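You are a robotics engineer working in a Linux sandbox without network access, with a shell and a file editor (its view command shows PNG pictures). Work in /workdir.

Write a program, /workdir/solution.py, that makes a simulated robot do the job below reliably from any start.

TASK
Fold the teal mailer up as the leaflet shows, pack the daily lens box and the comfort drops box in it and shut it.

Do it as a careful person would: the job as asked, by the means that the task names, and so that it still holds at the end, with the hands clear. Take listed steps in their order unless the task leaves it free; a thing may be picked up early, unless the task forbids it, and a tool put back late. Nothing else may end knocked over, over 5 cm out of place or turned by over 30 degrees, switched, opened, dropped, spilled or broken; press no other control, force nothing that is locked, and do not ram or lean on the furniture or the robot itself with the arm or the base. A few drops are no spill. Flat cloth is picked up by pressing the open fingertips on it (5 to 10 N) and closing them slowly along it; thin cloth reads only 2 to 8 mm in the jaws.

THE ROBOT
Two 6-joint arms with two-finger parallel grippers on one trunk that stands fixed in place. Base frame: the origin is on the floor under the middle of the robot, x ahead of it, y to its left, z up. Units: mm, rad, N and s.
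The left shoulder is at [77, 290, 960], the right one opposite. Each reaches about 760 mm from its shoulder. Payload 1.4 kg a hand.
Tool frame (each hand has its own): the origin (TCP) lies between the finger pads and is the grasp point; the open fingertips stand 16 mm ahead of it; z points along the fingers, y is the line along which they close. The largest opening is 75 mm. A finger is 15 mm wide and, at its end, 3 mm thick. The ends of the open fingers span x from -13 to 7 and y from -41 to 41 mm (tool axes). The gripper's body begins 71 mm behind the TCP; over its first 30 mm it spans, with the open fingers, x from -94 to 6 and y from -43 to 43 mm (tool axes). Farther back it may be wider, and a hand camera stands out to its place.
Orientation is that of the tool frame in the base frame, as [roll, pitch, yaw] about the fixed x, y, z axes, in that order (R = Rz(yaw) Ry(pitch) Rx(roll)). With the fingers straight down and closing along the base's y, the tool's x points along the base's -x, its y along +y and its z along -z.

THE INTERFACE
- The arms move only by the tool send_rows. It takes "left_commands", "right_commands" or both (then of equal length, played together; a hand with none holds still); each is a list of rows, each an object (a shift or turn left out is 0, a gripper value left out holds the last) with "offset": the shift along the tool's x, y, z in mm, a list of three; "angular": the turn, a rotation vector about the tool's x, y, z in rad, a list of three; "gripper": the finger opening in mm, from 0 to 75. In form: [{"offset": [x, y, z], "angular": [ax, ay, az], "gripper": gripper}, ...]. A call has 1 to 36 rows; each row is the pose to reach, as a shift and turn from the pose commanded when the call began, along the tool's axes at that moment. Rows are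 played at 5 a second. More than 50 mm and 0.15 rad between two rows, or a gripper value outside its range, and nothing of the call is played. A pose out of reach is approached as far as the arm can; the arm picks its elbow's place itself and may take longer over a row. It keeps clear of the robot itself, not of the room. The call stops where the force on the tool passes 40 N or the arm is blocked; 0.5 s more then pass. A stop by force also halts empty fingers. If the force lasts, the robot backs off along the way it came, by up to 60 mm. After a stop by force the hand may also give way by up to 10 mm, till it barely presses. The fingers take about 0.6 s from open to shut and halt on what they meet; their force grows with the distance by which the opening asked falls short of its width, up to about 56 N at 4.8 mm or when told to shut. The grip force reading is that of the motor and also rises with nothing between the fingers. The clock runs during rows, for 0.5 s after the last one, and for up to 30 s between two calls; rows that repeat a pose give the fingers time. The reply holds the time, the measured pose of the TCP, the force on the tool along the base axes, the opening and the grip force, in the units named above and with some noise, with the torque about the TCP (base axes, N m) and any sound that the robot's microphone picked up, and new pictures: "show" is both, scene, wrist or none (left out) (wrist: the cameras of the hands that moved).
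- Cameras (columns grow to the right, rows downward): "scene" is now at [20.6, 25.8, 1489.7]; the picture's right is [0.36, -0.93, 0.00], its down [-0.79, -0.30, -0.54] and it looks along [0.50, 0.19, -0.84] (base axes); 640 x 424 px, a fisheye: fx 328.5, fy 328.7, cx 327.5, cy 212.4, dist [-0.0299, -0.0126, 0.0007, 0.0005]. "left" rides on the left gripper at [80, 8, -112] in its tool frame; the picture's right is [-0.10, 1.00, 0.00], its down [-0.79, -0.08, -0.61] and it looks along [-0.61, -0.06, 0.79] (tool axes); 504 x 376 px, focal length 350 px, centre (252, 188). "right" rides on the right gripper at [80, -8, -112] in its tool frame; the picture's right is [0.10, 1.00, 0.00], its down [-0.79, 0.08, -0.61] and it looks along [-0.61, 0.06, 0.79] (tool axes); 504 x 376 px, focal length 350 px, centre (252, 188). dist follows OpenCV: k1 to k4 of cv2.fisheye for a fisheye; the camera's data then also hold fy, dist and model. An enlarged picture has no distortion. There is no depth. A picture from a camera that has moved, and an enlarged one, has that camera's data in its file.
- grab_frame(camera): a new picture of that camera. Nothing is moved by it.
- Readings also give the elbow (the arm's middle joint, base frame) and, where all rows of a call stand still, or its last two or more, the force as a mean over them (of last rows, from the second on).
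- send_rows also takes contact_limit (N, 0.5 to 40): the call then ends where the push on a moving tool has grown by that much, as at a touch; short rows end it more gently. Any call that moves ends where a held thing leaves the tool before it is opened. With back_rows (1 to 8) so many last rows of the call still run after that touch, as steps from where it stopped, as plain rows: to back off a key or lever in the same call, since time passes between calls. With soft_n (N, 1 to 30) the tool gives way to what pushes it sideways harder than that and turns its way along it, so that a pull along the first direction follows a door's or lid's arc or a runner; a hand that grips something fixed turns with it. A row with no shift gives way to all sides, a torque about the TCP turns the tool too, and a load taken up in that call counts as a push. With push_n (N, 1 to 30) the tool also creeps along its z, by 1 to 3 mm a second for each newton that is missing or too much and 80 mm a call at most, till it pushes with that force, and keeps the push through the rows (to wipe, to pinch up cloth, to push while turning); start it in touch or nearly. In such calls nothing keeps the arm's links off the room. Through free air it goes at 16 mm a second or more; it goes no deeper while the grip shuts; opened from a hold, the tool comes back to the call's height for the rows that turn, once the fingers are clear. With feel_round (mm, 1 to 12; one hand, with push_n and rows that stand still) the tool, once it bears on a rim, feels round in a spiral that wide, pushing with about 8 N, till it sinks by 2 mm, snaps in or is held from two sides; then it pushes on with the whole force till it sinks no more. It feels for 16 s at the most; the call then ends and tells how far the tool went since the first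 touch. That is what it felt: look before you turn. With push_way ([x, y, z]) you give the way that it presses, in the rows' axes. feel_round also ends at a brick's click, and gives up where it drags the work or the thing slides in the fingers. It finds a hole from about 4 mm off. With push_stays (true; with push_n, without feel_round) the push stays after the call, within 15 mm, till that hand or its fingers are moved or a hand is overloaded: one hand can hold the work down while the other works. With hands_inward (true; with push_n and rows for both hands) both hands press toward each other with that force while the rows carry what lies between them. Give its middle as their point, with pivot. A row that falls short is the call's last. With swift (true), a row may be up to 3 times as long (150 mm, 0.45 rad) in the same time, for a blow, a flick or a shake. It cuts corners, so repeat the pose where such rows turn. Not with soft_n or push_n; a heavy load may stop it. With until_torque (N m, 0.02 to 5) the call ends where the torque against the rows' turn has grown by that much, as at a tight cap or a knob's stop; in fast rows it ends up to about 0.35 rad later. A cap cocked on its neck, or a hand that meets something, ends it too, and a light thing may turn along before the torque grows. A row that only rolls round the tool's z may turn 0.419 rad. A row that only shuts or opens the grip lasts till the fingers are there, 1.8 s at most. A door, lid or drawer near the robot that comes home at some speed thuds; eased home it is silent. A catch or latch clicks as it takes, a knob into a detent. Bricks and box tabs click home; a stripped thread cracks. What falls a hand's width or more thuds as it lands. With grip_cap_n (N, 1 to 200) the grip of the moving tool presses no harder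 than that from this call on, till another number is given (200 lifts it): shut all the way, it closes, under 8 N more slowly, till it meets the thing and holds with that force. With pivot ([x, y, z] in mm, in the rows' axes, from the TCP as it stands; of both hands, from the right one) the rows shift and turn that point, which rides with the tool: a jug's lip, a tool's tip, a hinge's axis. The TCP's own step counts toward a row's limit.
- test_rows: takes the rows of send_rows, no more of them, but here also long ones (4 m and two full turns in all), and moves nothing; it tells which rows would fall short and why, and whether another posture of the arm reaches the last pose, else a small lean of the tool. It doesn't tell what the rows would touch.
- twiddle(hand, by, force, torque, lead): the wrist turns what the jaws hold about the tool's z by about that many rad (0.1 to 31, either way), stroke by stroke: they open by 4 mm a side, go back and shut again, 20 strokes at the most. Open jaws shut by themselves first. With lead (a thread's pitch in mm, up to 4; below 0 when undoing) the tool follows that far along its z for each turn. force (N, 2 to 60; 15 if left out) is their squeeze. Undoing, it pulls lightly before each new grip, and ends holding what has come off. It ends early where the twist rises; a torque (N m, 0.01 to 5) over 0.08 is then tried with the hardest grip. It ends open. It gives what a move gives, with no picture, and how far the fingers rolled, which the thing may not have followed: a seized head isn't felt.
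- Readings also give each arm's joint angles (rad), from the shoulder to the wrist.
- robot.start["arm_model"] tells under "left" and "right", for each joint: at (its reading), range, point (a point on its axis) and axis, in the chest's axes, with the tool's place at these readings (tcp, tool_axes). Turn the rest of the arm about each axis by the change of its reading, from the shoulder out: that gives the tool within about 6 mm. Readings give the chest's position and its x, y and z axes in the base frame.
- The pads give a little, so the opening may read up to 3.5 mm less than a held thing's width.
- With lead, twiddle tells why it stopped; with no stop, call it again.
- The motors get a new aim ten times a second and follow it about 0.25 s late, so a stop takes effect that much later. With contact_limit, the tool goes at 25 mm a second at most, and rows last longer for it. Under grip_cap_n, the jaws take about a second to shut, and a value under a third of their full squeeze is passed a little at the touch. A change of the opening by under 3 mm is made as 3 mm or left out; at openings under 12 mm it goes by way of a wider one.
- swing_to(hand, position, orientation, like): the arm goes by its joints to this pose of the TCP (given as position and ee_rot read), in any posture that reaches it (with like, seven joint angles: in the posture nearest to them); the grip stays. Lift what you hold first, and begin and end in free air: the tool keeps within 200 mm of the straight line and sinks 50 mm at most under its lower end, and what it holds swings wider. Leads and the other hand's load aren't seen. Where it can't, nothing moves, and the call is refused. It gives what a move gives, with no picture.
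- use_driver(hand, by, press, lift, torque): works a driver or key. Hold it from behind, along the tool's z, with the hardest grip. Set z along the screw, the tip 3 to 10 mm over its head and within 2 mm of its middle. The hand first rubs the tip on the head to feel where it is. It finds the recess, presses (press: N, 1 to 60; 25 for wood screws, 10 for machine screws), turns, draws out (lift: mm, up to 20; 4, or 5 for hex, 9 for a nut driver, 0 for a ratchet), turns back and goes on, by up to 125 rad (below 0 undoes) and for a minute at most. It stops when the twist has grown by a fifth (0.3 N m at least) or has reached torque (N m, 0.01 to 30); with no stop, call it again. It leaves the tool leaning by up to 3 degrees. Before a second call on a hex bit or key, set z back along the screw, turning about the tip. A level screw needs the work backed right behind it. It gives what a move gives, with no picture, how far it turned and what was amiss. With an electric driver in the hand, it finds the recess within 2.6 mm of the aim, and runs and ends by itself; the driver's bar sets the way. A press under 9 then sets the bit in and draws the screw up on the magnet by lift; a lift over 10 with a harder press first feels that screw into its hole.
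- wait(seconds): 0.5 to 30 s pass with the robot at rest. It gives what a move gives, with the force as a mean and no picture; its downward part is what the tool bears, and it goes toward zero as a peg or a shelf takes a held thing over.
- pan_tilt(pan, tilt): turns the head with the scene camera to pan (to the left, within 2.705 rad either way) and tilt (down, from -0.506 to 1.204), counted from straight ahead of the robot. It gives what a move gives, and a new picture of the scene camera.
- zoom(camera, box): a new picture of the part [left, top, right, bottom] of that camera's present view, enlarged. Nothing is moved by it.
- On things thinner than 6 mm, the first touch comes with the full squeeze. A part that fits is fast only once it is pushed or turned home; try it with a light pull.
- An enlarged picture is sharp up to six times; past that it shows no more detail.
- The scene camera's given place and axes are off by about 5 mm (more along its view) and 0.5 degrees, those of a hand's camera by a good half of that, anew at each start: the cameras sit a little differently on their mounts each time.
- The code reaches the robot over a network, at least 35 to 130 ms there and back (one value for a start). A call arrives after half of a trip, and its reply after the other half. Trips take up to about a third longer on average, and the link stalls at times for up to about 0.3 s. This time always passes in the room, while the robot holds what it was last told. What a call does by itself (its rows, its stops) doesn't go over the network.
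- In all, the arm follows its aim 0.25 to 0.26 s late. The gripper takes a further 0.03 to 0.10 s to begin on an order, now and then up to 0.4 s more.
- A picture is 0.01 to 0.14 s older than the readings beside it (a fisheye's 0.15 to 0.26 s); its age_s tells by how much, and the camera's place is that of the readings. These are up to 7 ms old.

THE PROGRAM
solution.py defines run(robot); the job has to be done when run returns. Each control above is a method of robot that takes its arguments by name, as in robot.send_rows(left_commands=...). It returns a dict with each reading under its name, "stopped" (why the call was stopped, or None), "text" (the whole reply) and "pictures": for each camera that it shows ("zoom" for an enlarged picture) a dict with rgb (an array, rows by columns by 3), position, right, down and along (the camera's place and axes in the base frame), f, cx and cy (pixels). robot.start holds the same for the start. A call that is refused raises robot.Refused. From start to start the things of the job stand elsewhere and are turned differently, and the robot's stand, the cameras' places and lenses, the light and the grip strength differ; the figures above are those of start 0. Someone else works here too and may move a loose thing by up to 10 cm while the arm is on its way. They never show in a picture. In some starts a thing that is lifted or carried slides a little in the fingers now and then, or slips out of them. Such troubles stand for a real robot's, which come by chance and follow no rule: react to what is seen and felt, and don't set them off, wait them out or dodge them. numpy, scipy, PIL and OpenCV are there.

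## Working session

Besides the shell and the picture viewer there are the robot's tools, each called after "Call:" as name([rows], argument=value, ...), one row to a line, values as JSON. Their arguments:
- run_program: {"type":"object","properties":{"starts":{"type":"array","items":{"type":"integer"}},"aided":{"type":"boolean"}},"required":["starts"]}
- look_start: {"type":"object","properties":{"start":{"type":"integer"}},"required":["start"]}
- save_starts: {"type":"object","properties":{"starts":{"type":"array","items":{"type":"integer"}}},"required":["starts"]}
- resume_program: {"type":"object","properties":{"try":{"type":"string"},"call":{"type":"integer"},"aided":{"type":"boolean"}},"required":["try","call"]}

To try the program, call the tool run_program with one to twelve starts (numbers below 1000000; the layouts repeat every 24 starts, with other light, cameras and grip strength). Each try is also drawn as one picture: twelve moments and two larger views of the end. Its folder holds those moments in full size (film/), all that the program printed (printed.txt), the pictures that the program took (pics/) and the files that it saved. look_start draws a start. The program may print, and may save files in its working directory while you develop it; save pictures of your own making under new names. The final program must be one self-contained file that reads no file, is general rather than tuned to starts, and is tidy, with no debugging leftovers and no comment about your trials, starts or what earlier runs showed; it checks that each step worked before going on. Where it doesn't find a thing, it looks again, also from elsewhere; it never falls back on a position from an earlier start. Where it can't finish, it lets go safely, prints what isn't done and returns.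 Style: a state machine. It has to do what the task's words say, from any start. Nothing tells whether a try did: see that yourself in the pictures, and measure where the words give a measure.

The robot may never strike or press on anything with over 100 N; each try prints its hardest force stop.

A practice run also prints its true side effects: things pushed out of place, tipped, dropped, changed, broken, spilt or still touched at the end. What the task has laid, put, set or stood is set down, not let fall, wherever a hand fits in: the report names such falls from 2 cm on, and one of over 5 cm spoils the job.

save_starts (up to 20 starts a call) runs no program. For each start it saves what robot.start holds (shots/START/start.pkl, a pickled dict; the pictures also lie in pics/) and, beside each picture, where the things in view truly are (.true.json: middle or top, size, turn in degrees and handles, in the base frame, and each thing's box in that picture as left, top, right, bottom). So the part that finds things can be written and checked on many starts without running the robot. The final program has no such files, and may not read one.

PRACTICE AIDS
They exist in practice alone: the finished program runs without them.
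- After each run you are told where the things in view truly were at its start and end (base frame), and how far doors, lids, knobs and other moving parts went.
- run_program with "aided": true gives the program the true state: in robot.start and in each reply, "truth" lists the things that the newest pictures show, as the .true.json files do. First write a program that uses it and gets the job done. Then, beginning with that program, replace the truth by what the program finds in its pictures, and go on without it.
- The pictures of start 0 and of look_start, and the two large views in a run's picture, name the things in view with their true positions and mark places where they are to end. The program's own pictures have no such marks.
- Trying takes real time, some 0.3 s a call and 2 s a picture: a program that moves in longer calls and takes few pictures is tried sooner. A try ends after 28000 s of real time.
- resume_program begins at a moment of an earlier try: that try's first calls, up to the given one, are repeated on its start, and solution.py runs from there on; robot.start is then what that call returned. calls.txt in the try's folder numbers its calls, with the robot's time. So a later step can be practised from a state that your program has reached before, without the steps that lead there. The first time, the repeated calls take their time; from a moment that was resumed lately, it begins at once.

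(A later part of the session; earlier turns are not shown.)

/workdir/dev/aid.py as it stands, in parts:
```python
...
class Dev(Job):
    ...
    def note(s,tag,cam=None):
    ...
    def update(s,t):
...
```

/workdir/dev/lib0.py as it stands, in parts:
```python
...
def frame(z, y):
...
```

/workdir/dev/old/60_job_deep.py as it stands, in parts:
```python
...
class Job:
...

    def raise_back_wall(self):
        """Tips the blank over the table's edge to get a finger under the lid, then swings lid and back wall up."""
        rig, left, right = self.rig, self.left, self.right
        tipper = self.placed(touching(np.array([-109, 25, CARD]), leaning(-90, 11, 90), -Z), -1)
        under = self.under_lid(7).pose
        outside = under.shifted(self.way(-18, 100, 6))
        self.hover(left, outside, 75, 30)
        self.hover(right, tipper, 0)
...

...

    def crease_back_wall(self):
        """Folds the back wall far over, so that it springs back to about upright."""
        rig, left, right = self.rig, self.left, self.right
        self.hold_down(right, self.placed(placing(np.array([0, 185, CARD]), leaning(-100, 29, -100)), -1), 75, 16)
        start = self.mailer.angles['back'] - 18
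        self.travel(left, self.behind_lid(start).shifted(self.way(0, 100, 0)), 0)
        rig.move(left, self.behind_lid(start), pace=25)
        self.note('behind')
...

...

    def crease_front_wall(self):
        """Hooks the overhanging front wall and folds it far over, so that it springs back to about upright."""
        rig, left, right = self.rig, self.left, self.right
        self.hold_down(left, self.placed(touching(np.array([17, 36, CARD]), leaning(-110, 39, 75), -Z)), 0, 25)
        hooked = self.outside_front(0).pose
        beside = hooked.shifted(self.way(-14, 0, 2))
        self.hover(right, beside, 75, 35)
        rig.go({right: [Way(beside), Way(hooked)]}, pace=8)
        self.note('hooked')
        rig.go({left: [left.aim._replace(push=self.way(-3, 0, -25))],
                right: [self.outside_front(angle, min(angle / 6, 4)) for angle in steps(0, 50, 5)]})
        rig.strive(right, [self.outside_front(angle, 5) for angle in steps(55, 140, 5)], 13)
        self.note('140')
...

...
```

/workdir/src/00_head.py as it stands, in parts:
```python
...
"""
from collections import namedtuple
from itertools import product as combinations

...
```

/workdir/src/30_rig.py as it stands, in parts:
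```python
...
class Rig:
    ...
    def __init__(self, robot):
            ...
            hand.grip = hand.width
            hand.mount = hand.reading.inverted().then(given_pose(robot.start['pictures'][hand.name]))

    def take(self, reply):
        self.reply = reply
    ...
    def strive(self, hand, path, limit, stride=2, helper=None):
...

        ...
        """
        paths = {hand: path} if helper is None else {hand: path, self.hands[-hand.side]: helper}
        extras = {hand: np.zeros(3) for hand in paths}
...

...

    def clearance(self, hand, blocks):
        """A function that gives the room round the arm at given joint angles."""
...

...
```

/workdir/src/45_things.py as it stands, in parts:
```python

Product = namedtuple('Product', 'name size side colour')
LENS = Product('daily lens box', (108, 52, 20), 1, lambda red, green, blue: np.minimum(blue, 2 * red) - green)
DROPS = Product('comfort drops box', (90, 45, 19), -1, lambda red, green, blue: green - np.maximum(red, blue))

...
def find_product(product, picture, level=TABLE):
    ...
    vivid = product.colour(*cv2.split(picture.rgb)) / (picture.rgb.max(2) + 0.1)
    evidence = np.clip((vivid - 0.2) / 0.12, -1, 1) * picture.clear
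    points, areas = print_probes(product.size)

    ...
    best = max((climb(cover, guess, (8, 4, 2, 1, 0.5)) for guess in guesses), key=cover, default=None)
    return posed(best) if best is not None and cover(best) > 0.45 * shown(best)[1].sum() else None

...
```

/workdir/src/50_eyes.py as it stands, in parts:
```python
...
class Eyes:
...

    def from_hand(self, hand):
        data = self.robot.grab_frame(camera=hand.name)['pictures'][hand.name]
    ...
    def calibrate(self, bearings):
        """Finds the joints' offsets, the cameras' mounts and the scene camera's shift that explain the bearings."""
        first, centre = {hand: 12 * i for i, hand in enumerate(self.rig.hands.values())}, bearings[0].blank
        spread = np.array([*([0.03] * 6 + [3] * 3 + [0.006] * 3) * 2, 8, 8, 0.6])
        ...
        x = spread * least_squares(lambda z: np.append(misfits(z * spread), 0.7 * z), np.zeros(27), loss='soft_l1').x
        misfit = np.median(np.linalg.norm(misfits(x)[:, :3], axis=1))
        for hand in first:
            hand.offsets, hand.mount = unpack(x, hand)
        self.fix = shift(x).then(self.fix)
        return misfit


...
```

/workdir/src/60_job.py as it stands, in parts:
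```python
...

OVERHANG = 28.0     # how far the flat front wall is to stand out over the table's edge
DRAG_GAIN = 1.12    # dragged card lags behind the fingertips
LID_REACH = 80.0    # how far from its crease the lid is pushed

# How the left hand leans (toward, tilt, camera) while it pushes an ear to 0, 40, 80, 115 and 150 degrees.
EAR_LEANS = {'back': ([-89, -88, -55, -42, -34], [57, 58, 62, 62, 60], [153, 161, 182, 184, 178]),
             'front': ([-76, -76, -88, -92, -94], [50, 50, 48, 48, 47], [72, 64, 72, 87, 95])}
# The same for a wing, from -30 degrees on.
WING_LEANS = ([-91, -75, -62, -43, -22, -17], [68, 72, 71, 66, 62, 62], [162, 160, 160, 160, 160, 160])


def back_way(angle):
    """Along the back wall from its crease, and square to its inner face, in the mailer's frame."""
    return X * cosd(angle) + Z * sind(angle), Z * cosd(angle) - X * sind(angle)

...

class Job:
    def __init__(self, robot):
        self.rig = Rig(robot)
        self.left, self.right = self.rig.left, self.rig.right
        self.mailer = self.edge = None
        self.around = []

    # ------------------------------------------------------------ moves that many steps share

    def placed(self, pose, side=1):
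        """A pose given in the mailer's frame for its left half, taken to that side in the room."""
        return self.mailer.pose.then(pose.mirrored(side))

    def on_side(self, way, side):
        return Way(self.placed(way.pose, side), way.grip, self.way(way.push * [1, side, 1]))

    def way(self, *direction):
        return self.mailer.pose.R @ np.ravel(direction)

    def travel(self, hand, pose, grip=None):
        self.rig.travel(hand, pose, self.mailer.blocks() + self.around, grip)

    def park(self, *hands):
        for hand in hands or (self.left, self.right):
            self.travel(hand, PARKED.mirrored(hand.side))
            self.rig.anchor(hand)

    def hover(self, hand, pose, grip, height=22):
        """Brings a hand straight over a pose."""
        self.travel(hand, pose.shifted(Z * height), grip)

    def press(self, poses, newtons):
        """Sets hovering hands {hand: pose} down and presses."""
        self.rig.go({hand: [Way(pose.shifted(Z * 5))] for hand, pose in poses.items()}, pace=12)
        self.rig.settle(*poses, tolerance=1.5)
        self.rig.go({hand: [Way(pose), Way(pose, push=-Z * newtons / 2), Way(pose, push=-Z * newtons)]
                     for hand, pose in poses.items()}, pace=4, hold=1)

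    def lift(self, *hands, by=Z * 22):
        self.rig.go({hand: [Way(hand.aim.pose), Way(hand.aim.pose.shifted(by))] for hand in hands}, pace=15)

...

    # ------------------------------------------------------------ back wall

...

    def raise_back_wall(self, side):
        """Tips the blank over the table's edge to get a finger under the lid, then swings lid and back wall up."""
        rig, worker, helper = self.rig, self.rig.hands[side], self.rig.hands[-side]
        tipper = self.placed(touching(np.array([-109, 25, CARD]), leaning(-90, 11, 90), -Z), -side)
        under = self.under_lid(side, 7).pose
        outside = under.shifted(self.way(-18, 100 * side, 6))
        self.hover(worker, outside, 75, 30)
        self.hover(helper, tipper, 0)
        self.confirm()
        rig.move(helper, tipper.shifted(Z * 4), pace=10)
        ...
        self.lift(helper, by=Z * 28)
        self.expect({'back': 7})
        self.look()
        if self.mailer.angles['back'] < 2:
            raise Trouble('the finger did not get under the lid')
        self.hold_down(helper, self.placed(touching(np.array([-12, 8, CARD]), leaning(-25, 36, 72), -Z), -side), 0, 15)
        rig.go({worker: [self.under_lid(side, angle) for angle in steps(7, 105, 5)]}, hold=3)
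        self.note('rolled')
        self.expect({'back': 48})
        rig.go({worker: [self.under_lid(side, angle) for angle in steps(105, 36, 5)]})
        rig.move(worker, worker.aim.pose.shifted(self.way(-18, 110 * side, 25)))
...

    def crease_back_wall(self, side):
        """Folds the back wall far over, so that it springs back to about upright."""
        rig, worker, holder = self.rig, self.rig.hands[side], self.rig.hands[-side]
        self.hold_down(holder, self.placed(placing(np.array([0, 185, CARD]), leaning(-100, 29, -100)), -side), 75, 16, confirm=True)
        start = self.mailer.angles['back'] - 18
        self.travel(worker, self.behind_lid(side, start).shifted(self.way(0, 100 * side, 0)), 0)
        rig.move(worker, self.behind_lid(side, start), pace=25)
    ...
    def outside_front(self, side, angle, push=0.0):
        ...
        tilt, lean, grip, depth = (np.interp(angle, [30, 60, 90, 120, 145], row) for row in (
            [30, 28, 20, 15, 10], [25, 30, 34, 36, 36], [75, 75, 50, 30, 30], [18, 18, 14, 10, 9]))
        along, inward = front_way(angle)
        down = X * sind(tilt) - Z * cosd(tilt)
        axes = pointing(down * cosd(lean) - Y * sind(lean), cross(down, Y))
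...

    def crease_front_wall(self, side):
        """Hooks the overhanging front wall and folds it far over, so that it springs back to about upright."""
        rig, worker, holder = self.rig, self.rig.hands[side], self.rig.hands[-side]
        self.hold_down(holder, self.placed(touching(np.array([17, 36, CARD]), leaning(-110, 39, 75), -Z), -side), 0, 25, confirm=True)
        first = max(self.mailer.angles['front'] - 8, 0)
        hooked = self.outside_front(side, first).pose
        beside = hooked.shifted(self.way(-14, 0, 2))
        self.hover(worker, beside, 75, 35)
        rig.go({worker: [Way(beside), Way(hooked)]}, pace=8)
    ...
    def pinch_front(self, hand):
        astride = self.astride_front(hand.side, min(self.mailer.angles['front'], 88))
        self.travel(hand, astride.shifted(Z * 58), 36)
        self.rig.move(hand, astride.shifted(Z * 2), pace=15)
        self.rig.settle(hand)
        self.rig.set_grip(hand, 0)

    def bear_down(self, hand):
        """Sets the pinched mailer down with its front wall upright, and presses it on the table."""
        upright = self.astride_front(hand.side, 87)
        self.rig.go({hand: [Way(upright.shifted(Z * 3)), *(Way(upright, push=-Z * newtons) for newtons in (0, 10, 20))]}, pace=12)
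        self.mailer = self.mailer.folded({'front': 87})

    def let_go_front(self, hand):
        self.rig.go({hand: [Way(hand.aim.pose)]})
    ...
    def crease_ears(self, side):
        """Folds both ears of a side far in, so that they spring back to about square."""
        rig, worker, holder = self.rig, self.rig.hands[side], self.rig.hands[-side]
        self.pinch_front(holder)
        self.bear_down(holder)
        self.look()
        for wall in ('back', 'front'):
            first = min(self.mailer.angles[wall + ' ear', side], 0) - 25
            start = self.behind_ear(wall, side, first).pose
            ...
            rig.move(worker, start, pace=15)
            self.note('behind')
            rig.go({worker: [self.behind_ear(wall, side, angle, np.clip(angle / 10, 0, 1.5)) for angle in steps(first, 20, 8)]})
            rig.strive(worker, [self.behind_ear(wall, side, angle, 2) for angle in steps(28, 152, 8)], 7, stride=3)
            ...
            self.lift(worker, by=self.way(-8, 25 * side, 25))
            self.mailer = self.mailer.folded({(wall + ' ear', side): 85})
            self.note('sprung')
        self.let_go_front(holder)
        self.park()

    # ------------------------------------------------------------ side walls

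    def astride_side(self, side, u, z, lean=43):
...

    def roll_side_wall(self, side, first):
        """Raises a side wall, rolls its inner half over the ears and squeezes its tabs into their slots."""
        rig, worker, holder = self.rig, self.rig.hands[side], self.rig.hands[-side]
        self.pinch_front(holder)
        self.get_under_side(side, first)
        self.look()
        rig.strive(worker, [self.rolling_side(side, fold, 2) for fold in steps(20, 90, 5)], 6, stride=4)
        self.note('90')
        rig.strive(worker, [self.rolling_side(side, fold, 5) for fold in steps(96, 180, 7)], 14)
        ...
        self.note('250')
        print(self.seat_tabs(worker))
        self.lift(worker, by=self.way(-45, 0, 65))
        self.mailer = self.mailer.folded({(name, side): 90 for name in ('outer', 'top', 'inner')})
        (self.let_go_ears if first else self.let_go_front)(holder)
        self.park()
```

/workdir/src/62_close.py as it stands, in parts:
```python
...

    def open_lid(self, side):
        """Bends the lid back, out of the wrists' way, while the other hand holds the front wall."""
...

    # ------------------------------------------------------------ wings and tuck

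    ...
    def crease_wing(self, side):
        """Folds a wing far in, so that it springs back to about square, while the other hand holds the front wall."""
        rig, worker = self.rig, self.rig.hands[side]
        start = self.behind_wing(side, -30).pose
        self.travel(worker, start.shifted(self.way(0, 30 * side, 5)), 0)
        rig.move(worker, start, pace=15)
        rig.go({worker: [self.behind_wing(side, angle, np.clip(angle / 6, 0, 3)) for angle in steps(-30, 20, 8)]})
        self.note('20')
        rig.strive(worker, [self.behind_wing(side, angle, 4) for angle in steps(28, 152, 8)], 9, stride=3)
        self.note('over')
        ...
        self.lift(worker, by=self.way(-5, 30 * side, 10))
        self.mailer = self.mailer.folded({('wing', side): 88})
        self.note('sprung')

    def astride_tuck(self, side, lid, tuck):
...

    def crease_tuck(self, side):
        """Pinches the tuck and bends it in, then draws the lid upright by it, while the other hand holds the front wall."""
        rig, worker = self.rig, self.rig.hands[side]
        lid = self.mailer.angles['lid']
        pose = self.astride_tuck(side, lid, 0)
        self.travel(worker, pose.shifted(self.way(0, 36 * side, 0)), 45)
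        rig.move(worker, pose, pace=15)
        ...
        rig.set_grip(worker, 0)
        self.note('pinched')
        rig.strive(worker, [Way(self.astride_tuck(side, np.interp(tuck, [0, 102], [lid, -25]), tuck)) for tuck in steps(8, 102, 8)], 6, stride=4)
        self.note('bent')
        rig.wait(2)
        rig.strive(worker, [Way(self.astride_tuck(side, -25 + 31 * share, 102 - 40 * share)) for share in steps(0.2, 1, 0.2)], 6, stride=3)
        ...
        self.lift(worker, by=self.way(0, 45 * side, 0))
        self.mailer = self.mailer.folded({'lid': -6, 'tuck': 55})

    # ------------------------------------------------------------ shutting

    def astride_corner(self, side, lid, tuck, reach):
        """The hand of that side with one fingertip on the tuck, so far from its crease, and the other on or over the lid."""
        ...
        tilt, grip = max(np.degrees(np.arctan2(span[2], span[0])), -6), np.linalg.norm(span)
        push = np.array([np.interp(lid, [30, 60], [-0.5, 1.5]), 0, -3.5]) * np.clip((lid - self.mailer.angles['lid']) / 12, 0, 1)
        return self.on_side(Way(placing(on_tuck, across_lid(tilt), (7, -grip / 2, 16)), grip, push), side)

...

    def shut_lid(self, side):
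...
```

```bash
cd /workdir; cat dev/v5.py | head -32; cat > dev/s10.py <<'E'
exec(open('/workdir/dev/load.py').read())
def room(pose,grip,side=1):
    q=inverse(side,pose)
    if q is None: return '  X  '
    c,r=arm_balls(side,q,grip); return '%3d/%.1f'%((distances(stacked(TRUNK),c)-r).min(),joint_margin(side,pose))
for y in (-50,50):
    M=on_table(324,y,0)
    print('tip',[room(M.then(touching(np.array([-109,25,3.]),leaning(*a),-Z)).shifted(Z*z),0) for a in ((-90,11,90),(-130,15,90),(-150,12,100),(-140,20,110)) for z in (-4,22)])
    print('hold',[room(M.then(touching(np.array([-12,8,3.]),leaning(*a),-Z)).shifted(Z*z),0) for a in ((-25,36,72),(-30,33,72)) for z in (0,22)], room(M.then(touching(np.array([-12,8,3.]),leaning(-25,36,72),-Z)).shifted(np.array([-15,0,20])),0))
E
python3 dev/s10.py
```

```text
exec(open('/workdir/dev/load.py').read())
dp,dR=pickle.load(open('/workdir/dev/fix0.pkl','rb')); rng=np.random.default_rng(0)
def pic(x):
    g=given(x['pic']); p=Picture(x['pic'],Pose(dp+dR@g.p,dR@g.R))
    for s,(P,w) in x['hands'].items():
        q=inverse(s,Pose(*P))
        if q is not None: p.blank_out(*arm_balls(s,q,w))
    return p
def fit(m,p,free):
    m=locate(m,p,24,[-3,0,3])
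    m,q=refine(m,p,[],[10,10,.5,.5,.5,5],(12,8))
    m=scan_creases(m,p,{k:(m.angles[k]-21,m.angles[k]+21) for k in free})
    return refine(m,p,free,[10,10,.5,.7,.7,5],(10,6,4,3,3))
ims=[]; E=[]
for run in sys.argv[1:]:
    ang={}
    L=log(run)
    if run>='026': ang.update(back=81 if run>'026' else 48,front=90 if run>'026' else 0)
    if run>='035': ang.update({(w+' ear',s):85 for w in('front','back') for s in (1,-1)})
    if run>='047': ang.update({('outer',1):89.6,('top',1):81,('inner',1):98.3},back=91)
    if run>='048': ang.update({('outer',-1):89.6,('top',-1):81,('inner',-1):98.3}); ang.update({(w+' ear',s):90 for w in('front','back') for s in (1,-1)})
    for x in L:
        T,t=tpose(x['truth']); now={tname(t['name']):t['now'] for t in x['truth'] if 'now' in t and t['name'].startswith('teal')}; ang.update(now)
        if T is None or x['tag'] not in('look','ready','end','parked','shut','packed','lid') or x['pic']['f']<400: continue
        true=Mailer(T,ang); p=pic(x)
        free=[k for k in true.angles if abs(true.angles[k])>3 and not(run>='048' and not(k in('lid','tuck') or k[0]=='wing'))]
        if run>='048': free=['lid','tuck',('wing',1),('wing',-1)]
        g=true.nudged(np.r_[rng.uniform(-8,8,2),0,0,0,rng.uniform(-3,3),rng.uniform(-10,10,len(free))],free)
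        t0=time.time(); m,q=fit(g,p,free); e=T.local(m.pose.p); yaw=np.degrees(rotation_vector(m.pose.R@T.R.T))
        print(run,x['tag'],'q%.2f'%q,e,'y%.1f t%.1f/%d'%(yaw[2],np.hypot(*yaw[:2]),t['tilt']),' '.join('%s%s=%d%+d'%(short(k),'' if k in now else '?',true.angles[k],round(m.angles[k]-true.angles[k])) for k in free),'%.1fs'%(time.time()-t0))
        ims.append(overlay(m,p,size=400)); E.append(e)
print(np.mean(E,0),np.std(E,0)); grid(ims[-20:],5)
tip ['  6/1.1', '  7/1.0', ' 23/1.0', ' 25/0.9', ' 27/0.9', ' 29/0.8', ' 40/0.9', ' 41/0.9']
hold [' 11/1.0', ' 28/1.0', ' 24/1.0', ' 36/1.0']  16/1.0
tip ['  6/0.7', '  7/0.7', ' 23/0.8', ' 25/0.8', ' 27/0.9', ' 29/0.9', ' 40/0.9', ' 41/0.9']
hold [' 11/0.6', ' 28/0.6', ' 24/0.6', ' 36/0.6']  16/0.5
```

```bash
cd /workdir; python3 - <<'E'
s=open('src/45_things.py').read()
s=s.replace("'name size side colour'","'name size colour'").replace("(108, 52, 20), 1,","(108, 52, 20),").replace("(90, 45, 19), -1,","(90, 45, 19),")
s=s.replace("cover(best) > 0.45 *","cover(best) > 0.3 *")
s=s.replace("""    evidence = np.clip((vivid - 0.2) / 0.12, -1, 1) * picture.clear
""","""    evidence = cv2.morphologyEx(np.clip((vivid - 0.17) / 0.1, -1, 1), cv2.MORPH_CLOSE, np.ones((3, 3))) * picture.clear
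""")
s+='''

def find_clutter(picture):
    """Blocks over everything round the work that is of a warm colour and so is neither table, mailer nor product."""
    cells = np.array(list(combinations(range(330, 700, 30), range(-660, 661, 30), [TABLE])))
    red, _, blue = sample(cv2.blur(picture.rgb, (9, 9)), picture.project(cells))[:, 0].T
    return [(ORIGIN.shifted(cell + Z * 32), [15, 15, 32]) for cell in cells[red - blue > 0.25 * red + 0.03]]
'''
open('src/45_things.py','w').write(s)

s=open('src/40_vision.py').read()
s+='''

def fit(mailer, picture, spans, leeway):
    """The mailer as a picture shows it, near its given pose and with creases within their spans, and the share found."""
    mailer = locate(mailer, picture, 24, (-3, 0, 3))
    mailer = refine(mailer, picture, [], leeway, (12, 8))[0]
    return refine(scan_creases(mailer, picture, spans), picture, list(spans), leeway, (10, 6, 4, 3, 3))
'''
open('src/40_vision.py','w').write(s)

s=open('src/50_eyes.py').read()
s=s.replace('''    def from_hand(self, hand):''','''    def overview(self):
        return self.from_head([(240, -480, TABLE), (240, 480, TABLE), (720, 0, TABLE)], 10)

    def from_hand(self, hand):''')
open('src/50_eyes.py','w').write(s)

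s=open('src/60_job.py').read()
a=s.index("class Job:"); b=s.index("    # ------------------------------------------------------------ back wall")
s=s[:a]+'''class Job:
    """The steps of the job, and what is known of the things on the table."""

    def __init__(self, robot):
        self.rig = Rig(robot)
        self.eyes = Eyes(self.rig)
        self.hands = self.rig.hands
        self.mailer = None
        self.edge = self.bench = None   # the table's edge in front of the work, and where the mailer is best worked on
        self.clutter = []
        self.free = []                  # the creases that have been folded and are not held by anything
        self.former = {}                # the angles that the creases last worked on had before
        self.lying = {}                 # the poses of the products on the table
        self.packed = []
        self.carried = None             # the hand that holds a product, and the way back to where it was

    # ------------------------------------------------------------ looking

    def expect(self, angles):
        """Notes where some creases will come to rest if the work on them goes well."""
        self.former.update({name: self.mailer.angles[name] for name in angles if name not in self.former})
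        self.free += [name for name in angles if name not in self.free]
        self.mailer = self.mailer.folded(angles)

    def lock(self, angles):
        """Notes that some creases are held at these angles."""
        self.mailer = self.mailer.folded(angles)
        self.free = [name for name in self.free if name not in angles]
        self.former = {name: angle for name, angle in self.former.items() if name not in angles}

    def sightings(self, leeway):
        """Fits of the mailer, first where and as it should be, then as it was before, then anywhere on the table."""
        guesses = [self.mailer]
        if self.former:
            guesses += [self.mailer.folded({name: angle + share * (self.mailer.angles[name] - angle)
                                            for name, angle in self.former.items()}) for share in (0, 0.5)]
        spans = {}
        for name in sorted(self.free, key=list(PANELS).index):
            angles = [guess.angles[name] for guess in guesses]
            spans[name] = (min(angles) - 21, max(angles) + 21)
        picture = self.eyes.from_head(np.vstack([guess.corners() for guess in guesses]), 35)
        for guess in guesses:
            yield fit(guess, picture, spans, leeway)
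        overview = self.eyes.overview()
        for guess in guesses:
            guess = locate(guess, overview, 160, steps(-60, 60, 5))
            yield fit(guess, self.eyes.from_head(guess.corners(), 35), spans, leeway)

    def sight(self, leeway=ON_TABLE):
        best, best_share = None, 0.0
        for seen, share in self.sightings(leeway):
            if share > best_share:
                best, best_share = seen, share
            if share > 0.72:
                break
        if best_share < 0.55:
            raise Trouble('the mailer cannot be made out')
        return best

    def look(self, leeway=ON_TABLE):
        seen = self.sight(leeway)
        self.mailer, self.former = Mailer(levelled(seen.pose), seen.angles), {}

    def confirm(self):
        """Makes sure, just before a hand touches it, that the mailer is still where it was."""
        seen = self.sight()
        distance, angle = levelled(seen.pose).gap(self.mailer.pose)
        if distance > 6 or angle > 0.05:
            self.mailer = Mailer(levelled(seen.pose), self.mailer.angles)
            raise Trouble('the mailer has been moved')

    def find(self, product):
        """Looks for a product on the table: from the head where it last lay and all over, then from the hands."""
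        def pictures():
            if product in self.lying:
                yield self.eyes.from_head(self.lying[product].p, 130)
            yield self.eyes.overview()
            for side in self.hands:
                yield self.eyes.from_head([(250, 100 * side, TABLE), (600, 600 * side, TABLE)], 20)
            for hand in self.hands.values():
                yield self.eyes.from_hand(hand)
            for hand, y in combinations(self.hands.values(), (400, 120)):
                self.travel(hand, placing(np.array([350, y, TABLE + 190]), leaning(0, 15, 180)).mirrored(hand.side))
                yield self.eyes.from_hand(hand)

        for picture in pictures():
            pose = find_product(product, picture)
            if pose is not None:
                self.lying[product] = pose
                return pose
        raise Trouble(f'the {product.name} is not to be seen')

    def survey(self):
        """Finds the blank, calibrates hands and cameras on it, and finds the table's edge and what lies about."""
        rig, eyes = self.rig, self.eyes
        self.clutter = [(on_table(550, 0, 0), [300, 700, 70])]
        self.park()
        self.mailer = locate(Mailer(on_table(450, 0, 0)), eyes.overview(), 200, steps(-90, 90, 5))
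        seen = self.sight((20, 20, 8, 0.7, 0.7, 10))
        eyes.level(seen.pose)
        self.mailer, bearings = Mailer(levelled(seen.pose)), []
        for hand in self.hands.values():
            for pose in calibration_views(hand.side, self.mailer.pose):
                self.travel(hand, pose, 0)
                rig.go({hand: [hand.aim]}, hold=1)
                bearings.append(eyes.bearing(hand, self.mailer.pose))
            self.park(hand)
            self.confirm()
        eyes.calibrate([bearing for bearing in bearings if bearing])
        for hand in self.hands.values():
            hand.forget()
            rig.anchor(hand)
        self.look()
        self.clutter = find_clutter(eyes.overview())
        self.clutter.append((on_table(self.mailer.corners()[:, 0].max() + 60, 0, 0), [50, 700, 300]))
        edge = find_edge(eyes.from_head([(220, -260, TABLE), (340, 260, TABLE)], 20))
        if edge is None:
            raise Trouble('the table\\'s edge is not to be seen')
        self.edge = edge.shifted(edge.R[:, 1] * (np.clip(self.mailer.pose.p[1], -BENCH_SHIFT, BENCH_SHIFT) - edge.p[1]))
        self.bench = on_table(max(BENCH_X, self.edge.p[0] + 85), self.edge.p[1], 0)

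    # ------------------------------------------------------------ moves that many steps share

    def placed(self, pose, side=1):
        """A pose given in the mailer's frame for its left half, taken to that side in the room."""
        return self.mailer.pose.then(pose.mirrored(side))

    def on_side(self, way, side):
        return Way(self.placed(way.pose, side), way.grip, self.way(way.push * [1, side, 1]))

    def way(self, *direction):
        return self.mailer.pose.R @ np.ravel(direction)

    def roomier_side(self, poses):
        """The side whose hand is freer, of its joints' limits and of the clutter, in the poses that a function gives for it."""
        def freedom(side, pose):
            if joint_margin(side, pose) < 0:
                return -100
            centres, radii = arm_balls(side, inverse(side, pose), 75)
            return min(150 * joint_margin(side, pose), (distances(stacked(self.clutter), centres) - radii).min() + 25)
        return max(self.hands, key=lambda side: min(freedom(side, pose) for pose in poses(side)))

    def travel(self, hand, pose, grip=None):
        products = [(pose.shifted(Z * product.size[2] / 2), np.divide(product.size, 2)) for product, pose in self.lying.items()]
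        self.rig.travel(hand, pose, self.clutter + products + (self.mailer.blocks() if self.mailer else []), grip)

    def park(self, *hands):
        for hand in hands or self.hands.values():
            if hand.aim.pose.gap(PARKED.mirrored(hand.side))[0] > 10:
                self.travel(hand, PARKED.mirrored(hand.side))
                self.rig.anchor(hand)

    def hover(self, hand, pose, grip, height=22):
        """Brings a hand straight over a pose."""
        self.travel(hand, pose.shifted(Z * height), grip)

    def press(self, poses, newtons):
        """Sets hovering hands {hand: pose} down and presses."""
        self.rig.go({hand: [Way(pose.shifted(Z * 5))] for hand, pose in poses.items()}, pace=12)
        self.rig.settle(*poses, tolerance=1.5)
        self.rig.go({hand: [Way(pose), Way(pose, push=-Z * newtons / 2), Way(pose, push=-Z * newtons)]
                     for hand, pose in poses.items()}, pace=4, hold=1)

    def lift(self, *hands, by=Z * 22):
        self.rig.go({hand: [Way(hand.aim.pose), Way(hand.aim.pose.shifted(by))] for hand in hands}, pace=15)

    def hold_down(self, hand, pose, grip, newtons):
        self.hover(hand, pose, grip)
        self.confirm()
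        self.press({hand: pose}, newtons)

    def back_off(self):
        """Puts down what is carried, lets go, and draws both hands straight back from wherever they are."""
        rig = self.rig
        for hand in self.hands.values():
            hand.aim = Way(hand.pose())
        if self.carried:
            (hand, way_back), self.carried = self.carried, None
            rig.follow({hand: [Way(pose) for pose in way_back]}, pace=15)
        for hand in sorted(self.hands.values(), key=lambda hand: hand.grip == 0, reverse=True):
            pose = hand.pose()
            if pose.gap(PARKED.mirrored(hand.side))[0] < 30:
                continue
            rig.follow({hand: [Way(pose)]})
            if hand.grip < hand.width:
                rig.set_grip(hand, min(hand.width + 16, 75), grip_cap_n=200)
            retreats = [pose.shifted(by) for by in (20 * Z - 70 * pose.R[:, 2], 70 * Z, 35 * Z - 35 * pose.R[:, 2])]
            for retreat in retreats:
                if rig.can_reach(hand, retreat):
                    rig.follow({hand: [Way(retreat)]}, pace=12)
                    break

    # ------------------------------------------------------------ placing the blank

    def drag(self, goal):
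        """Slides the blank toward a pose with a fingertip on each side wall."""
        spots = {hand: placing(np.array([0, 120, CARD]), leaning(0, 0, 180)) for hand in self.hands.values()}
        poses = {hand: self.placed(spot, hand.side) for hand, spot in spots.items()}
        for hand, pose in poses.items():
            self.hover(hand, pose, 0)
        self.confirm()
        self.press(poses, 8)
        stages = [self.mailer.pose.toward(goal, share) for share in np.linspace(0, DRAG_GAIN, 5)[1:]]
        pull = 3 * unit(goal.p - self.mailer.pose.p) - Z * 8
        self.mailer = Mailer(goal, self.mailer.angles)
        self.rig.go({hand: [Way(stage.then(spot.mirrored(hand.side)), push=pull) for stage in stages]
                     for hand, spot in spots.items()}, pace=8, hold=1)
        self.lift(*spots)

    def bring_to_edge(self, least, most):
        """Drags the blank until its flat front wall stands out over the table's edge by so many mm."""
        goal = self.edge.shifted(self.edge.R[:, 0] * (FRONT_RIM - (least + most) / 2))
        for _ in range(5):
            off, skew = goal.local(self.mailer.pose.p), goal.gap(self.mailer.pose)[1]
            if abs(off[0]) < (most - least) / 2 and abs(off[1]) < 15 and skew < 0.03:
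                return
            self.drag(goal)
            self.look()
        raise Trouble('the blank would not come to the table\\'s edge')

    def bring_to_bench(self):
        """Slides the mailer by its front wall to where both hands reach all round it."""
        hand = self.hands[1 if self.mailer.pose.p[1] > 0 else -1]
        self.pinch_front(hand)
        self.mailer = Mailer(self.bench, self.mailer.angles)
        self.bear_down(hand)
        self.let_go_front(hand)

'''+s[b:]
s=s.replace('''OVERHANG = 28.0     # how far the flat front wall is to stand out over the table's edge
''','''FRONT_RIM = 117.0   # from the middle of the base to the rim of the flat front wall
BENCH_X = 385.0     # how far ahead of the robot the mailer is best worked on
BENCH_SHIFT = 50.0  # and how far to either side it may be
''')
s=s.replace('''LID_REACH = 80.0    # how far from its crease the lid is pushed
''','''LID_REACH = 80.0    # how far from its crease the lid is pushed

# How far a fit may shift (mm) and turn (degrees) the mailer.
ON_TABLE, TIPPED = (10, 10, 0.5, 0.7, 0.7, 5), (10, 10, 5, 1, 4, 5)
''')
s=s.replace('''    def raise_back_wall(self, side):
        """Tips the blank over the table's edge to get a finger under the lid, then swings lid and back wall up."""
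        rig, worker, helper = self.rig, self.rig.hands[side], self.rig.hands[-side]
        tipper = self.placed(touching(np.array([-109, 25, CARD]), leaning(-90, 11, 90), -Z), -side)
''','''    def raise_back_wall(self):
        """Tips the blank over the table's edge to get a finger under the lid, then swings lid and back wall up."""
        self.bring_to_edge(25.5, 31)
        side = self.roomier_side(lambda side: [self.under_lid(side, 7).pose.shifted(self.way(-18, 100 * side, 6))])
        rig, worker, helper = self.rig, self.hands[side], self.hands[-side]
        tipper = self.placed(touching(np.array([-109, 25, CARD]), leaning(-130, 15, 90), -Z), -side)
''')
s=s.replace('''        self.hover(worker, outside, 75, 30)
        self.hover(helper, tipper, 0)
''','''        self.park(worker)
        self.hover(helper, tipper, 0)
        self.hover(worker, outside, 75, 30)
''')
s=s.replace('''        self.expect({'back': 7})
        self.look()
        if self.mailer.angles['back'] < 2:
            raise Trouble('the finger did not get under the lid')
        self.hold_down(helper, self.placed(touching(np.array([-12, 8, CARD]), leaning(-25, 36, 72), -Z), -side), 0, 15)
''','''        self.look(TIPPED)
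        hold = self.placed(touching(np.array([-12, 8, CARD]), leaning(-30, 33, 72), -Z), -side)
        self.hover(helper, hold, 0)
        self.press({helper: hold}, 15)
        self.expect({'back': 48})
''').replace('''        self.note('rolled')
        self.expect({'back': 48})
''','''        self.note('rolled')
''')
s=s.replace('''    def crease_back_wall(self, side):
        """Folds the back wall far over, so that it springs back to about upright."""
        rig, worker, holder = self.rig, self.rig.hands[side], self.rig.hands[-side]
        self.hold_down(holder, self.placed(placing(np.array([0, 185, CARD]), leaning(-100, 29, -100)), -side), 75, 16, confirm=True)
        start = self.mailer.angles['back'] - 18
''','''    def crease_back_wall(self):
        """Folds the back wall far over, so that it springs back to about upright."""
        start = self.mailer.angles['back'] - 18
        side = self.roomier_side(lambda side: [self.behind_lid(side, start).shifted(self.way(0, 100 * side, 0))])
        rig, worker, holder = self.rig, self.hands[side], self.hands[-side]
        self.hold_down(holder, self.placed(placing(np.array([0, 185, CARD]), leaning(-100, 29, -100)), -side), 75, 16)
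''')
s=s.replace('''            [30, 28, 20, 15, 10], [25, 30, 34, 36, 36], [75, 75, 50, 30, 30], [18, 18, 14, 10, 9]))
''','''            [30, 28, 20, 15, 10], [25, 30, 34, 36, 36], [75, 75, 50, 30, 30], [18, 18, 14, 10, 9]))
        tilt = min(tilt, np.interp(self.mailer.pose.p[0], [335, 365], [19, 30]) + angle / 10)
''')
s=s.replace('''    def crease_front_wall(self, side):
        """Hooks the overhanging front wall and folds it far over, so that it springs back to about upright."""
        rig, worker, holder = self.rig, self.rig.hands[side], self.rig.hands[-side]
        self.hold_down(holder, self.placed(touching(np.array([17, 36, CARD]), leaning(-110, 39, 75), -Z), -side), 0, 25, confirm=True)
        first = max(self.mailer.angles['front'] - 8, 0)
        hooked = self.outside_front(side, first).pose
        beside = hooked.shifted(self.way(-14, 0, 2))
''','''    def crease_front_wall(self):
        """Hooks the overhanging front wall and folds it far over, so that it springs back to about upright."""
        first = max(self.mailer.angles['front'] - 8, 0)
        if first < 20:
            self.bring_to_edge(12, np.clip(self.edge.p[0] + FRONT_RIM - 345, 18, 38))
        side = 1 if self.mailer.pose.p[1] > 0 else -1
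        rig, worker, holder = self.rig, self.hands[side], self.hands[-side]
        self.park(worker)
        self.hold_down(holder, self.placed(touching(np.array([17, 36, CARD]), leaning(-110, 39, 75), -Z), -side), 0, 25)
        hooked = self.outside_front(side, first).pose
        beside = hooked.shifted(self.way(-12, 0, 2))
''')
s=s.replace("self.rig.hands[","self.hands[")
s=s.replace('''        self.travel(hand, astride.shifted(Z * 58), 36)
        self.rig.move(hand, astride.shifted(Z * 2), pace=15)
        self.rig.settle(hand)
        self.rig.set_grip(hand, 0)
''','''        self.travel(hand, astride.shifted(Z * 58), 36)
        self.confirm()
        self.rig.move(hand, astride.shifted(Z * 2), pace=15)
        self.rig.settle(hand)
        self.rig.set_grip(hand, 0)
        self.note('pinched')
''')
s=s.replace('''        self.mailer = self.mailer.folded({'front': 87})

''','''
    def hold_front(self, hand):
        self.pinch_front(hand)
        self.bear_down(hand)
        self.look()

''')
s=s.replace('''        self.pinch_front(holder)
        self.bear_down(holder)
        self.look()
        for wall in ('back', 'front'):
''','''        self.hold_front(holder)
        for wall in ('back', 'front'):
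            if self.mailer.angles[wall + ' ear', side] > EAR_FOLDED:
                continue
''')
s=s.replace('''            self.note('behind')
            rig.go({worker: [self.behind_ear''','''            self.expect({(wall + ' ear', side): 85})
            rig.go({worker: [self.behind_ear''')
s=s.replace('''            self.mailer = self.mailer.folded({(wall + ' ear', side): 85})
            self.note('sprung')
        self.let_go_front(holder)
        self.park()
''','''        self.let_go_front(holder)
''')
s=s.replace('''    def roll_side_wall(self, side, first):
        """Raises a side wall, rolls its inner half over the ears and squeezes its tabs into their slots."""
        rig, worker, holder = self.rig, self.hands[side], self.hands[-side]
''','''    def roll_side_wall(self, side):
        """Raises a side wall, rolls its inner half over the ears and squeezes its tabs into their slots."""
        rig, worker, holder, first = self.rig, self.hands[side], self.hands[-side], not self.latched
''')
s=s.replace('''        rig.strive(worker, [self.rolling_side(side, fold, 2) for fold in steps(20, 90, 5)], 6, stride=4)
''','''        self.expect({('outer', side): 50, ('top', side): 45, ('inner', side): 45})
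        rig.strive(worker, [self.rolling_side(side, fold, 2) for fold in steps(20, 90, 5)], 6, stride=4)
''')
s=s.replace('''            self.let_go_front(holder)
            self.look()
            self.clamp_ears(holder)
            self.look()
''','''            self.mailer, self.former = self.mailer.folded({('outer', side): 92, ('top', side): 60, ('inner', side): 30}), {}
            self.let_go_front(holder)
            self.look()
            self.clamp_ears(holder)
            self.look()
''')
s=s.replace('''        print(self.seat_tabs(worker))
        self.lift(worker, by=self.way(-45, 0, 65))
        self.mailer = self.mailer.folded({(name, side): 90 for name in ('outer', 'top', 'inner')})
        (self.let_go_ears if first else self.let_go_front)(holder)
        self.park()''','''        if self.seat_tabs(worker):
            self.latched.append(side)
            self.lock({(name, side): angle for name, angle in LATCHED.items()})
        else:
            self.expect({('outer', side): 50, ('top', side): 45, ('inner', side): 45})
        self.lift(worker, by=self.way(-45, 0, 65))
        (self.let_go_ears if first else self.let_go_front)(holder)
        if len(self.latched) == 2:
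            self.lock({'front': 90, 'back': 91})
''')
s=s.replace('''        self.lying = {}   ''','''        self.latched = []               # the sides whose walls are held by their tabs
        self.lying = {}   ''')
s=s.replace('''# How far a fit may''','''EAR_FOLDED = 68.0   # from this angle on, the rising side wall takes an ear along
LATCHED = {'outer': 89.6, 'top': 81.0, 'inner': 98.3, 'front ear': 90.0, 'back ear': 90.0}

# How far a fit may''')
open('src/60_job.py','w').write(s)

s=open('src/62_close.py').read()
s=s.replace("self.rig.hands[","self.hands[")
a=s.index("    def open_lid"); b=s.index("    # ------------------------------------------------------------ wings and tuck")
s=s[:a]+'''    def open_lid(self):
        """Bends the lid back, out of the wrists' way."""
        side = self.roomier_side(lambda side: [self.inside_lid(side, angle).pose for angle in (14, -42)])
        rig, worker, holder = self.rig, self.hands[side], self.hands[-side]
        self.hold_front(holder)
        self.travel(worker, self.inside_lid(side, 14).pose, 0)
        self.expect({'lid': -16})
        rig.strive(worker, [self.inside_lid(side, angle, np.clip(-angle / 4, 0, 3)) for angle in steps(7, -42, 7)], 6, stride=3)
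        self.note('opened')
        rig.wait(3)
        rig.ease(worker, [self.inside_lid(side, angle) for angle in steps(-42, 0, 7)])
        self.park(worker)
        self.let_go_front(holder)

    def in_the_way(self, product, pose):
        """Whether a product that lies there would hinder the blank or the hands."""
        corners = pose.map(np.array(list(combinations((-0.5, 0.5), (-0.5, 0.5), [0]))) * product.size)
        near = np.linalg.norm(corners - self.mailer.pose.p, axis=1).min() < 250 and not self.latched
        return near or np.abs(self.bench.local(corners)[:, 1]).min() < 335

    def pick_up(self, product):
        """Takes a product by its long sides. Returns the hand, and the tool's pose in the product's frame."""
        rig, lying = self.rig, self.find(product)
        hand = self.hands[1 if lying.p[1] > self.bench.p[1] else -1]
        for _ in range(3):
            grasp = max((GRASP, Pose(np.zeros(3), turn(Z, 180)).then(GRASP)),
                        key=lambda grasp: joint_margin(hand.side, lying.then(grasp).shifted(Z * 70)))
            self.hover(hand, lying.then(grasp), 75, 70)
            rig.settle(hand)
            seen = find_product(product, self.eyes.from_hand(hand))
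            if seen is not None and np.dot(seen.gap(lying), [1, 100]) < 25:
                break
            self.park(hand)
            lying = self.find(product)
        else:
            raise Trouble(f'the {product.name} does not show under the hand')
        pose = seen.then(grasp)
        rig.go({hand: [Way(pose.shifted(Z * 30)), Way(pose)]}, pace=15)
        rig.settle(hand, tolerance=1.5)
        self.carried = (hand, [pose.shifted(Z * 20), pose])
        rig.set_grip(hand, 0, grip_cap_n=10)
        rig.wait(1)
        self.check_grip(product)
        self.lying[product] = seen
        return hand, grasp

    def check_grip(self, product):
        self.note('grip')
        if abs(self.carried[0].width + 1.5 - product.size[1]) > 6:
            self.carried = None
            raise Trouble(f'the {product.name} is not between the fingers')

    def carry(self, product, poses):
        hand, way_back = self.carried
        for pose in poses:
            self.rig.move(hand, pose, pace=25)
            self.check_grip(product)
            way_back.insert(0, pose)

    def set_down(self, product, pose, rise):
        rig, hand = self.rig, self.carried[0]
        rig.move(hand, pose.shifted(Z * 8), pace=15)
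        rig.settle(hand)
        rig.move(hand, pose, pace=4, hold=1)
        self.note('down')
        self.carried = None
        rig.set_grip(hand, product.size[1] + 9, grip_cap_n=200)
        self.lift(hand, by=Z * rise)

    def move_aside(self, product):
        """Lays a product on the nearest free spot that is out of the way."""
        hand, grasp = self.pick_up(product)
        clutter, lying = stacked(self.clutter), self.lying[product]
        spots = [on_table(x, self.bench.p[1] + hand.side * v, 0 if grasp is GRASP else 180)
                 for x, v in combinations(steps(self.edge.p[0] + 80, 440, 20), (385, 405, 425, 445))]
        spots = [spot for spot in spots if not self.in_the_way(product, spot)
                 and distances(clutter, spot.map(np.outer((-40, 0, 40), X))).min() > 55]
        if not spots:
            raise Trouble(f'there is no room for the {product.name}')
        spot = min(spots, key=lambda spot: np.linalg.norm(spot.p - [350, lying.p[1], TABLE]))
        self.carry(product, [pose.then(grasp).shifted(Z * 16) for pose in (lying, spot)])
        self.lying[product] = spot
        self.set_down(product, spot.then(grasp), 35)

    def pack(self, product):
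        """Sets a product down in the mailer, on those that are in it."""
        floor = CARD + sum(other.size[2] for other in self.packed)
        hand, grasp = self.pick_up(product)

        def at(u, v, z):
            return self.mailer.pose.then(Pose(np.array([u, v * hand.side, z]), turn(Z, -90 * hand.side))).then(GRASP)

        self.carry(product, [hand.aim.pose.shifted(Z * 16), at(-15, 215, 16), at(-5, 200, 85), at(4, 0, 85)])
        self.rig.settle(hand)
        self.confirm()
        self.note('over', hand.name)
        self.set_down(product, at(4, 0, floor), 80 - floor)
        self.park(hand)
        self.look()
        seen = find_product(product, self.eyes.from_head(self.mailer.pose.at(0, 0, floor), 110), TABLE + floor)
        if seen is None or (np.abs(self.mailer.pose.local(seen.p))[:2] > (28, 30)).any():
            raise Trouble(f'the {product.name} does not lie in the mailer')
        self.packed.append(product)
        del self.lying[product]

'''+s[b:]
s=s.replace('''square, while the other hand holds the front wall."""
        rig, worker = self.rig, self.hands[side]
''','''square."""
        rig, worker, holder = self.rig, self.hands[side], self.hands[-side]
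        self.hold_front(holder)
''')
s=s.replace('''        rig.go({worker: [self.behind_wing(side, angle, np.clip(angle / 6''','''        self.expect({('wing', side): 85})
        rig.go({worker: [self.behind_wing(side, angle, np.clip(angle / 6''').replace("        self.note('20')\n","")
s=s.replace('''        self.mailer = self.mailer.folded({('wing', side): 88})
        self.note('sprung')
''','''        self.let_go_front(holder)
''')
s=s.replace('''    def crease_tuck(self, side):
        """Pinches the tuck and bends it in, then draws the lid upright by it, while the other hand holds the front wall."""
        rig, worker = self.rig, self.hands[side]
        lid = self.mailer.angles['lid']
        pose = self.astride_tuck(side, lid, 0)
''','''    def crease_tuck(self):
        """Pinches the tuck and bends it in, then draws the lid upright by it."""
        side = self.roomier_side(lambda side: [self.astride_tuck(side, self.mailer.angles['lid'], 0)])
        rig, worker, holder = self.rig, self.hands[side], self.hands[-side]
        self.hold_front(holder)
        lid, first = self.mailer.angles['lid'], self.mailer.angles['tuck']
        pose = self.astride_tuck(side, lid, first)
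''')
s=s.replace('''        self.note('pinched')
        rig.strive(worker, [Way(self.astride_tuck(side, np.interp(tuck, [0, 102], [lid, -25]), tuck)) for tuck in steps(8, 102, 8)], 6, stride=4)
''','''        self.note('pinched')
        self.expect({'lid': -5, 'tuck': 55})
        rig.strive(worker, [Way(self.astride_tuck(side, *angles)) for angles in between((lid, first), (-25, 102), 8)[1:]], 6, stride=4)
''')
s=s.replace('''        self.mailer = self.mailer.folded({'lid': -6, 'tuck': 55})
''','''        self.let_go_front(holder)
''')
s=s.replace('''    def astride_corner(self, side, lid, tuck, reach):''','''    def astride_corner(self, side, lid, tuck, reach, push=0.0):''')
s=s.replace('''        push = np.array([np.interp(lid, [30, 60], [-0.5, 1.5]), 0, -3.5]) * np.clip((lid - self.mailer.angles['lid']) / 12, 0, 1)
''','''        push = push * np.array([np.interp(lid, [30, 60], [-0.5, 1.5]), 0, -3.5])
''')
a=s.index("    def shut_lid")
s=s[:a]+'''    def shut_lid(self):
        """Swings the lid down with its tuck bent far enough to pass inside the front wall, and presses it home."""
        side = 1 if self.mailer.pose.p[1] > 0 else -1
        rig, worker, helper = self.rig, self.hands[side], self.hands[-side]
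        lid, tuck = self.mailer.angles['lid'], self.mailer.angles['tuck']
        start, stop = self.astride_corner(side, lid, tuck, 25), self.behind_back_wall(-side).pose
        self.travel(helper, stop.shifted(self.way(25, -40 * side, 10)), 0)
        self.hover(worker, start.pose, start.grip)
        self.confirm()
        rig.go({helper: [Way(stop.shifted(self.way(8, 0, 0))), Way(stop.shifted(self.way(1, 0, 0)))]}, pace=12)
        rig.move(worker, start.pose.shifted(Z * 5), pace=12)
        rig.settle(worker, helper)
        self.expect({'lid': 40, 'tuck': 57})
        for a, b in pairs([(lid, tuck, 25), (lid + 14, 68, 25), *(corner for corner in LID_WAY if corner[0] > lid + 14)]):
            corners = between(a, b, 4)
            rig.strive(worker, [self.astride_corner(side, *corner, min((corner[0] - lid) / 12, 1)) for corner in corners], 8,
                       helper=[self.behind_back_wall(-side, np.interp(corner[0], [43, 58], [0, 1])) for corner in corners])
            self.note('%d,%d' % b[:2])
        rig.go({worker: [self.on_lid(side, *corner) for corner in ((68, 32, 38), (70, 18, 46), (72, 8, 54))],
                helper: [Way(stop)]}, pace=4)
        self.note('in')
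        rig.strive(worker, [self.on_lid(side, angle, 8, 54) for angle in steps(74, 92, 3)], 12)
        self.note('pressed')
        rig.wait(12)
        self.former = {}
        self.expect({'lid': 91, 'tuck': 88})
        self.lift(worker, by=self.way(-10, 30 * side, 110))
        self.lift(helper, by=self.way(25, -40 * side, 10))
'''
open('src/62_close.py','w').write(s)

s=open('src/60_job.py').read()
s=s.replace('''WING_LEANS = ([-91, -75, -62, -43, -22, -17], [68, 72, 71, 66, 62, 62], [162, 160, 160, 160, 160, 160])
''','''WING_LEANS = ([-91, -75, -62, -43, -22, -17], [68, 72, 71, 66, 62, 62], [162, 160, 160, 160, 160, 160])
# The angles of lid and tuck, and how far from its crease the tuck is pushed, on the lid's way down.
LID_WAY = [(26, 66, 28), (34, 68, 37), (38, 92, 37), (43, 112, 37), (58, 114, 36), (67, 106, 30)]
# The tool in a product's frame: off its middle, so that the gripper's body stays over it.
GRASP = placing(np.array([-17.0, 0, 4]), leaning(0, 0, 180))
''')
open('src/60_job.py','w').write(s)

s=open('src/30_rig.py').read()
s=s.replace('''    def clearance(self, hand, blocks):''','''    def can_reach(self, hand, pose):
        if joint_margin(hand.side, pose) < 0.06:
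            return False
        centres, radii = arm_balls(hand.side, hand.joints(pose), hand.grip)
        return (distances(stacked(TRUNK), centres) - radii).min() > 10

    def clearance(self, hand, blocks):''')
s=s.replace('''            hand.mount = hand.reading.inverted().then(given_pose(robot.start['pictures'][hand.name]))
''','''            hand.mount = hand.reading.inverted().then(given_pose(robot.start['pictures'][hand.name]))
            self.anchor(hand)
''')
open('src/30_rig.py','w').write(s)

s=open('src/50_eyes.py').read()
s=s.replace('''        first, centre = {''','''        if min(sum(bearing.hand is hand for bearing in bearings) for hand in self.rig.hands.values()) < 6:
            raise Trouble('the hands\\' cameras saw too little of the blank')
        first, centre = {''')
s=s.replace('''        misfit = np.median(np.linalg.norm(misfits(x)[:, :3], axis=1))
''','''        if np.median(np.linalg.norm(misfits(x)[:, :3], axis=1)) > 3:
            raise Trouble('the views of the blank do not agree')
''').replace("        return misfit\n","")
open('src/50_eyes.py','w').write(s)
E
cat > src/70_machine.py <<'E'


# ---------------------------------------------------------------- the state machine

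TRIES_A_STEP, MISHAPS_IN_A_ROW = 4, 6

Step = namedtuple('Step', 'name done work')


def steps_of(job):
    """The steps in their order, each with whether the latest look shows it to be done."""
    yield Step('survey the table', job.bench is not None, job.survey)
    angles, shut = job.mailer.angles, job.mailer.angles['lid'] > 85
    sides = {1: 'left', -1: 'right'}
    for product in (LENS, DROPS):
        if product in job.lying and len(job.latched) < 2:
            yield Step(f'lay the {product.name} aside', not job.in_the_way(product, job.lying[product]), partial(job.move_aside, product))
    yield Step('raise the back wall', angles['back'] > 28, job.raise_back_wall)
    yield Step('fold the front wall up', angles['front'] > 76, job.crease_front_wall)
    yield Step('bring the mailer within reach', np.dot(job.mailer.pose.gap(job.bench), [1, 150]) < 22 or angles['lid'] > 20,
               job.bring_to_bench)
    yield Step('fold the back wall up', angles['back'] > 70, job.crease_back_wall)
    for side, name in sides.items():
        yield Step(f'fold the {name} ears in', min(angles['front ear', side], angles['back ear', side]) > EAR_FOLDED,
                   partial(job.crease_ears, side))
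    for side, name in sides.items():
        yield Step(f'roll the {name} side wall in', side in job.latched, partial(job.roll_side_wall, side))
    yield Step('bend the lid back', angles['lid'] < -6 or len(job.packed) == 2, job.open_lid)
    for product in (LENS, DROPS):
        yield Step(f'pack the {product.name}', product in job.packed, partial(job.pack, product))
    for side, name in sides.items():
        yield Step(f'bend the {name} wing in', angles['wing', side] > 74 or angles['lid'] > 20, partial(job.crease_wing, side))
    yield Step('bend the tuck', angles['tuck'] > 42 or shut, job.crease_tuck)
    yield Step('shut the lid', shut, job.shut_lid)


class Machine:
    """Looks, chooses the first step that is not done, carries it out, and looks again. Each state returns the next."""

    def __init__(self, job):
        self.job, self.step, self.tries, self.mishaps = job, None, Counter(), 0

    def choose(self):
        self.step = next((step for step in steps_of(self.job) if not step.done), None)
        if self.step is None:
            print('Done: the mailer is folded, packed and shut.')
            return None
        self.tries[self.step.name] += 1
        return self.work if self.tries[self.step.name] <= TRIES_A_STEP else self.give_up

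    def work(self):
        print('Step:', self.step.name)
        self.step.work()
        self.mishaps = 0
        return self.inspect

    def inspect(self):
        self.job.take_stock()
        return self.choose

    def recover(self):
        self.job.back_off()
        if self.job.bench is None:
            return self.choose
        self.job.look()
        return self.inspect

    def give_up(self):
        with suppress(Trouble, self.job.rig.robot.Refused):
            self.job.back_off()
            self.job.park()
        print('Not done:', self.step.name, 'and what comes after it.')

    def run(self):
        state = self.choose
        while state:
            try:
                state = state()
            except (Trouble, self.job.rig.robot.Refused) as trouble:
                print('Trouble:', trouble)
                self.mishaps += 1
                state = self.recover if self.mishaps < MISHAPS_IN_A_ROW else self.give_up


def run(robot):
    Machine(Job(robot)).run()
E
python3 - <<'E'
s=open('/workdir/src/00_head.py').read()
s=s.replace("from collections import namedtuple\n","from collections import Counter, namedtuple\nfrom contextlib import suppress\nfrom functools import partial\n")
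open('/workdir/src/00_head.py','w').write(s)
s=open('/workdir/src/60_job.py').read()
s=s.replace('''    def survey(self):''','''    def take_stock(self):
        """With the hands out of the way, finds the mailer and the products that are yet to be packed."""
        self.park()
        self.look()
        for product in (LENS, DROPS):
            if product not in self.packed:
                self.find(product)

    def survey(self):''')
open('/workdir/src/60_job.py','w').write(s)
E
```

```text
(no output)
```

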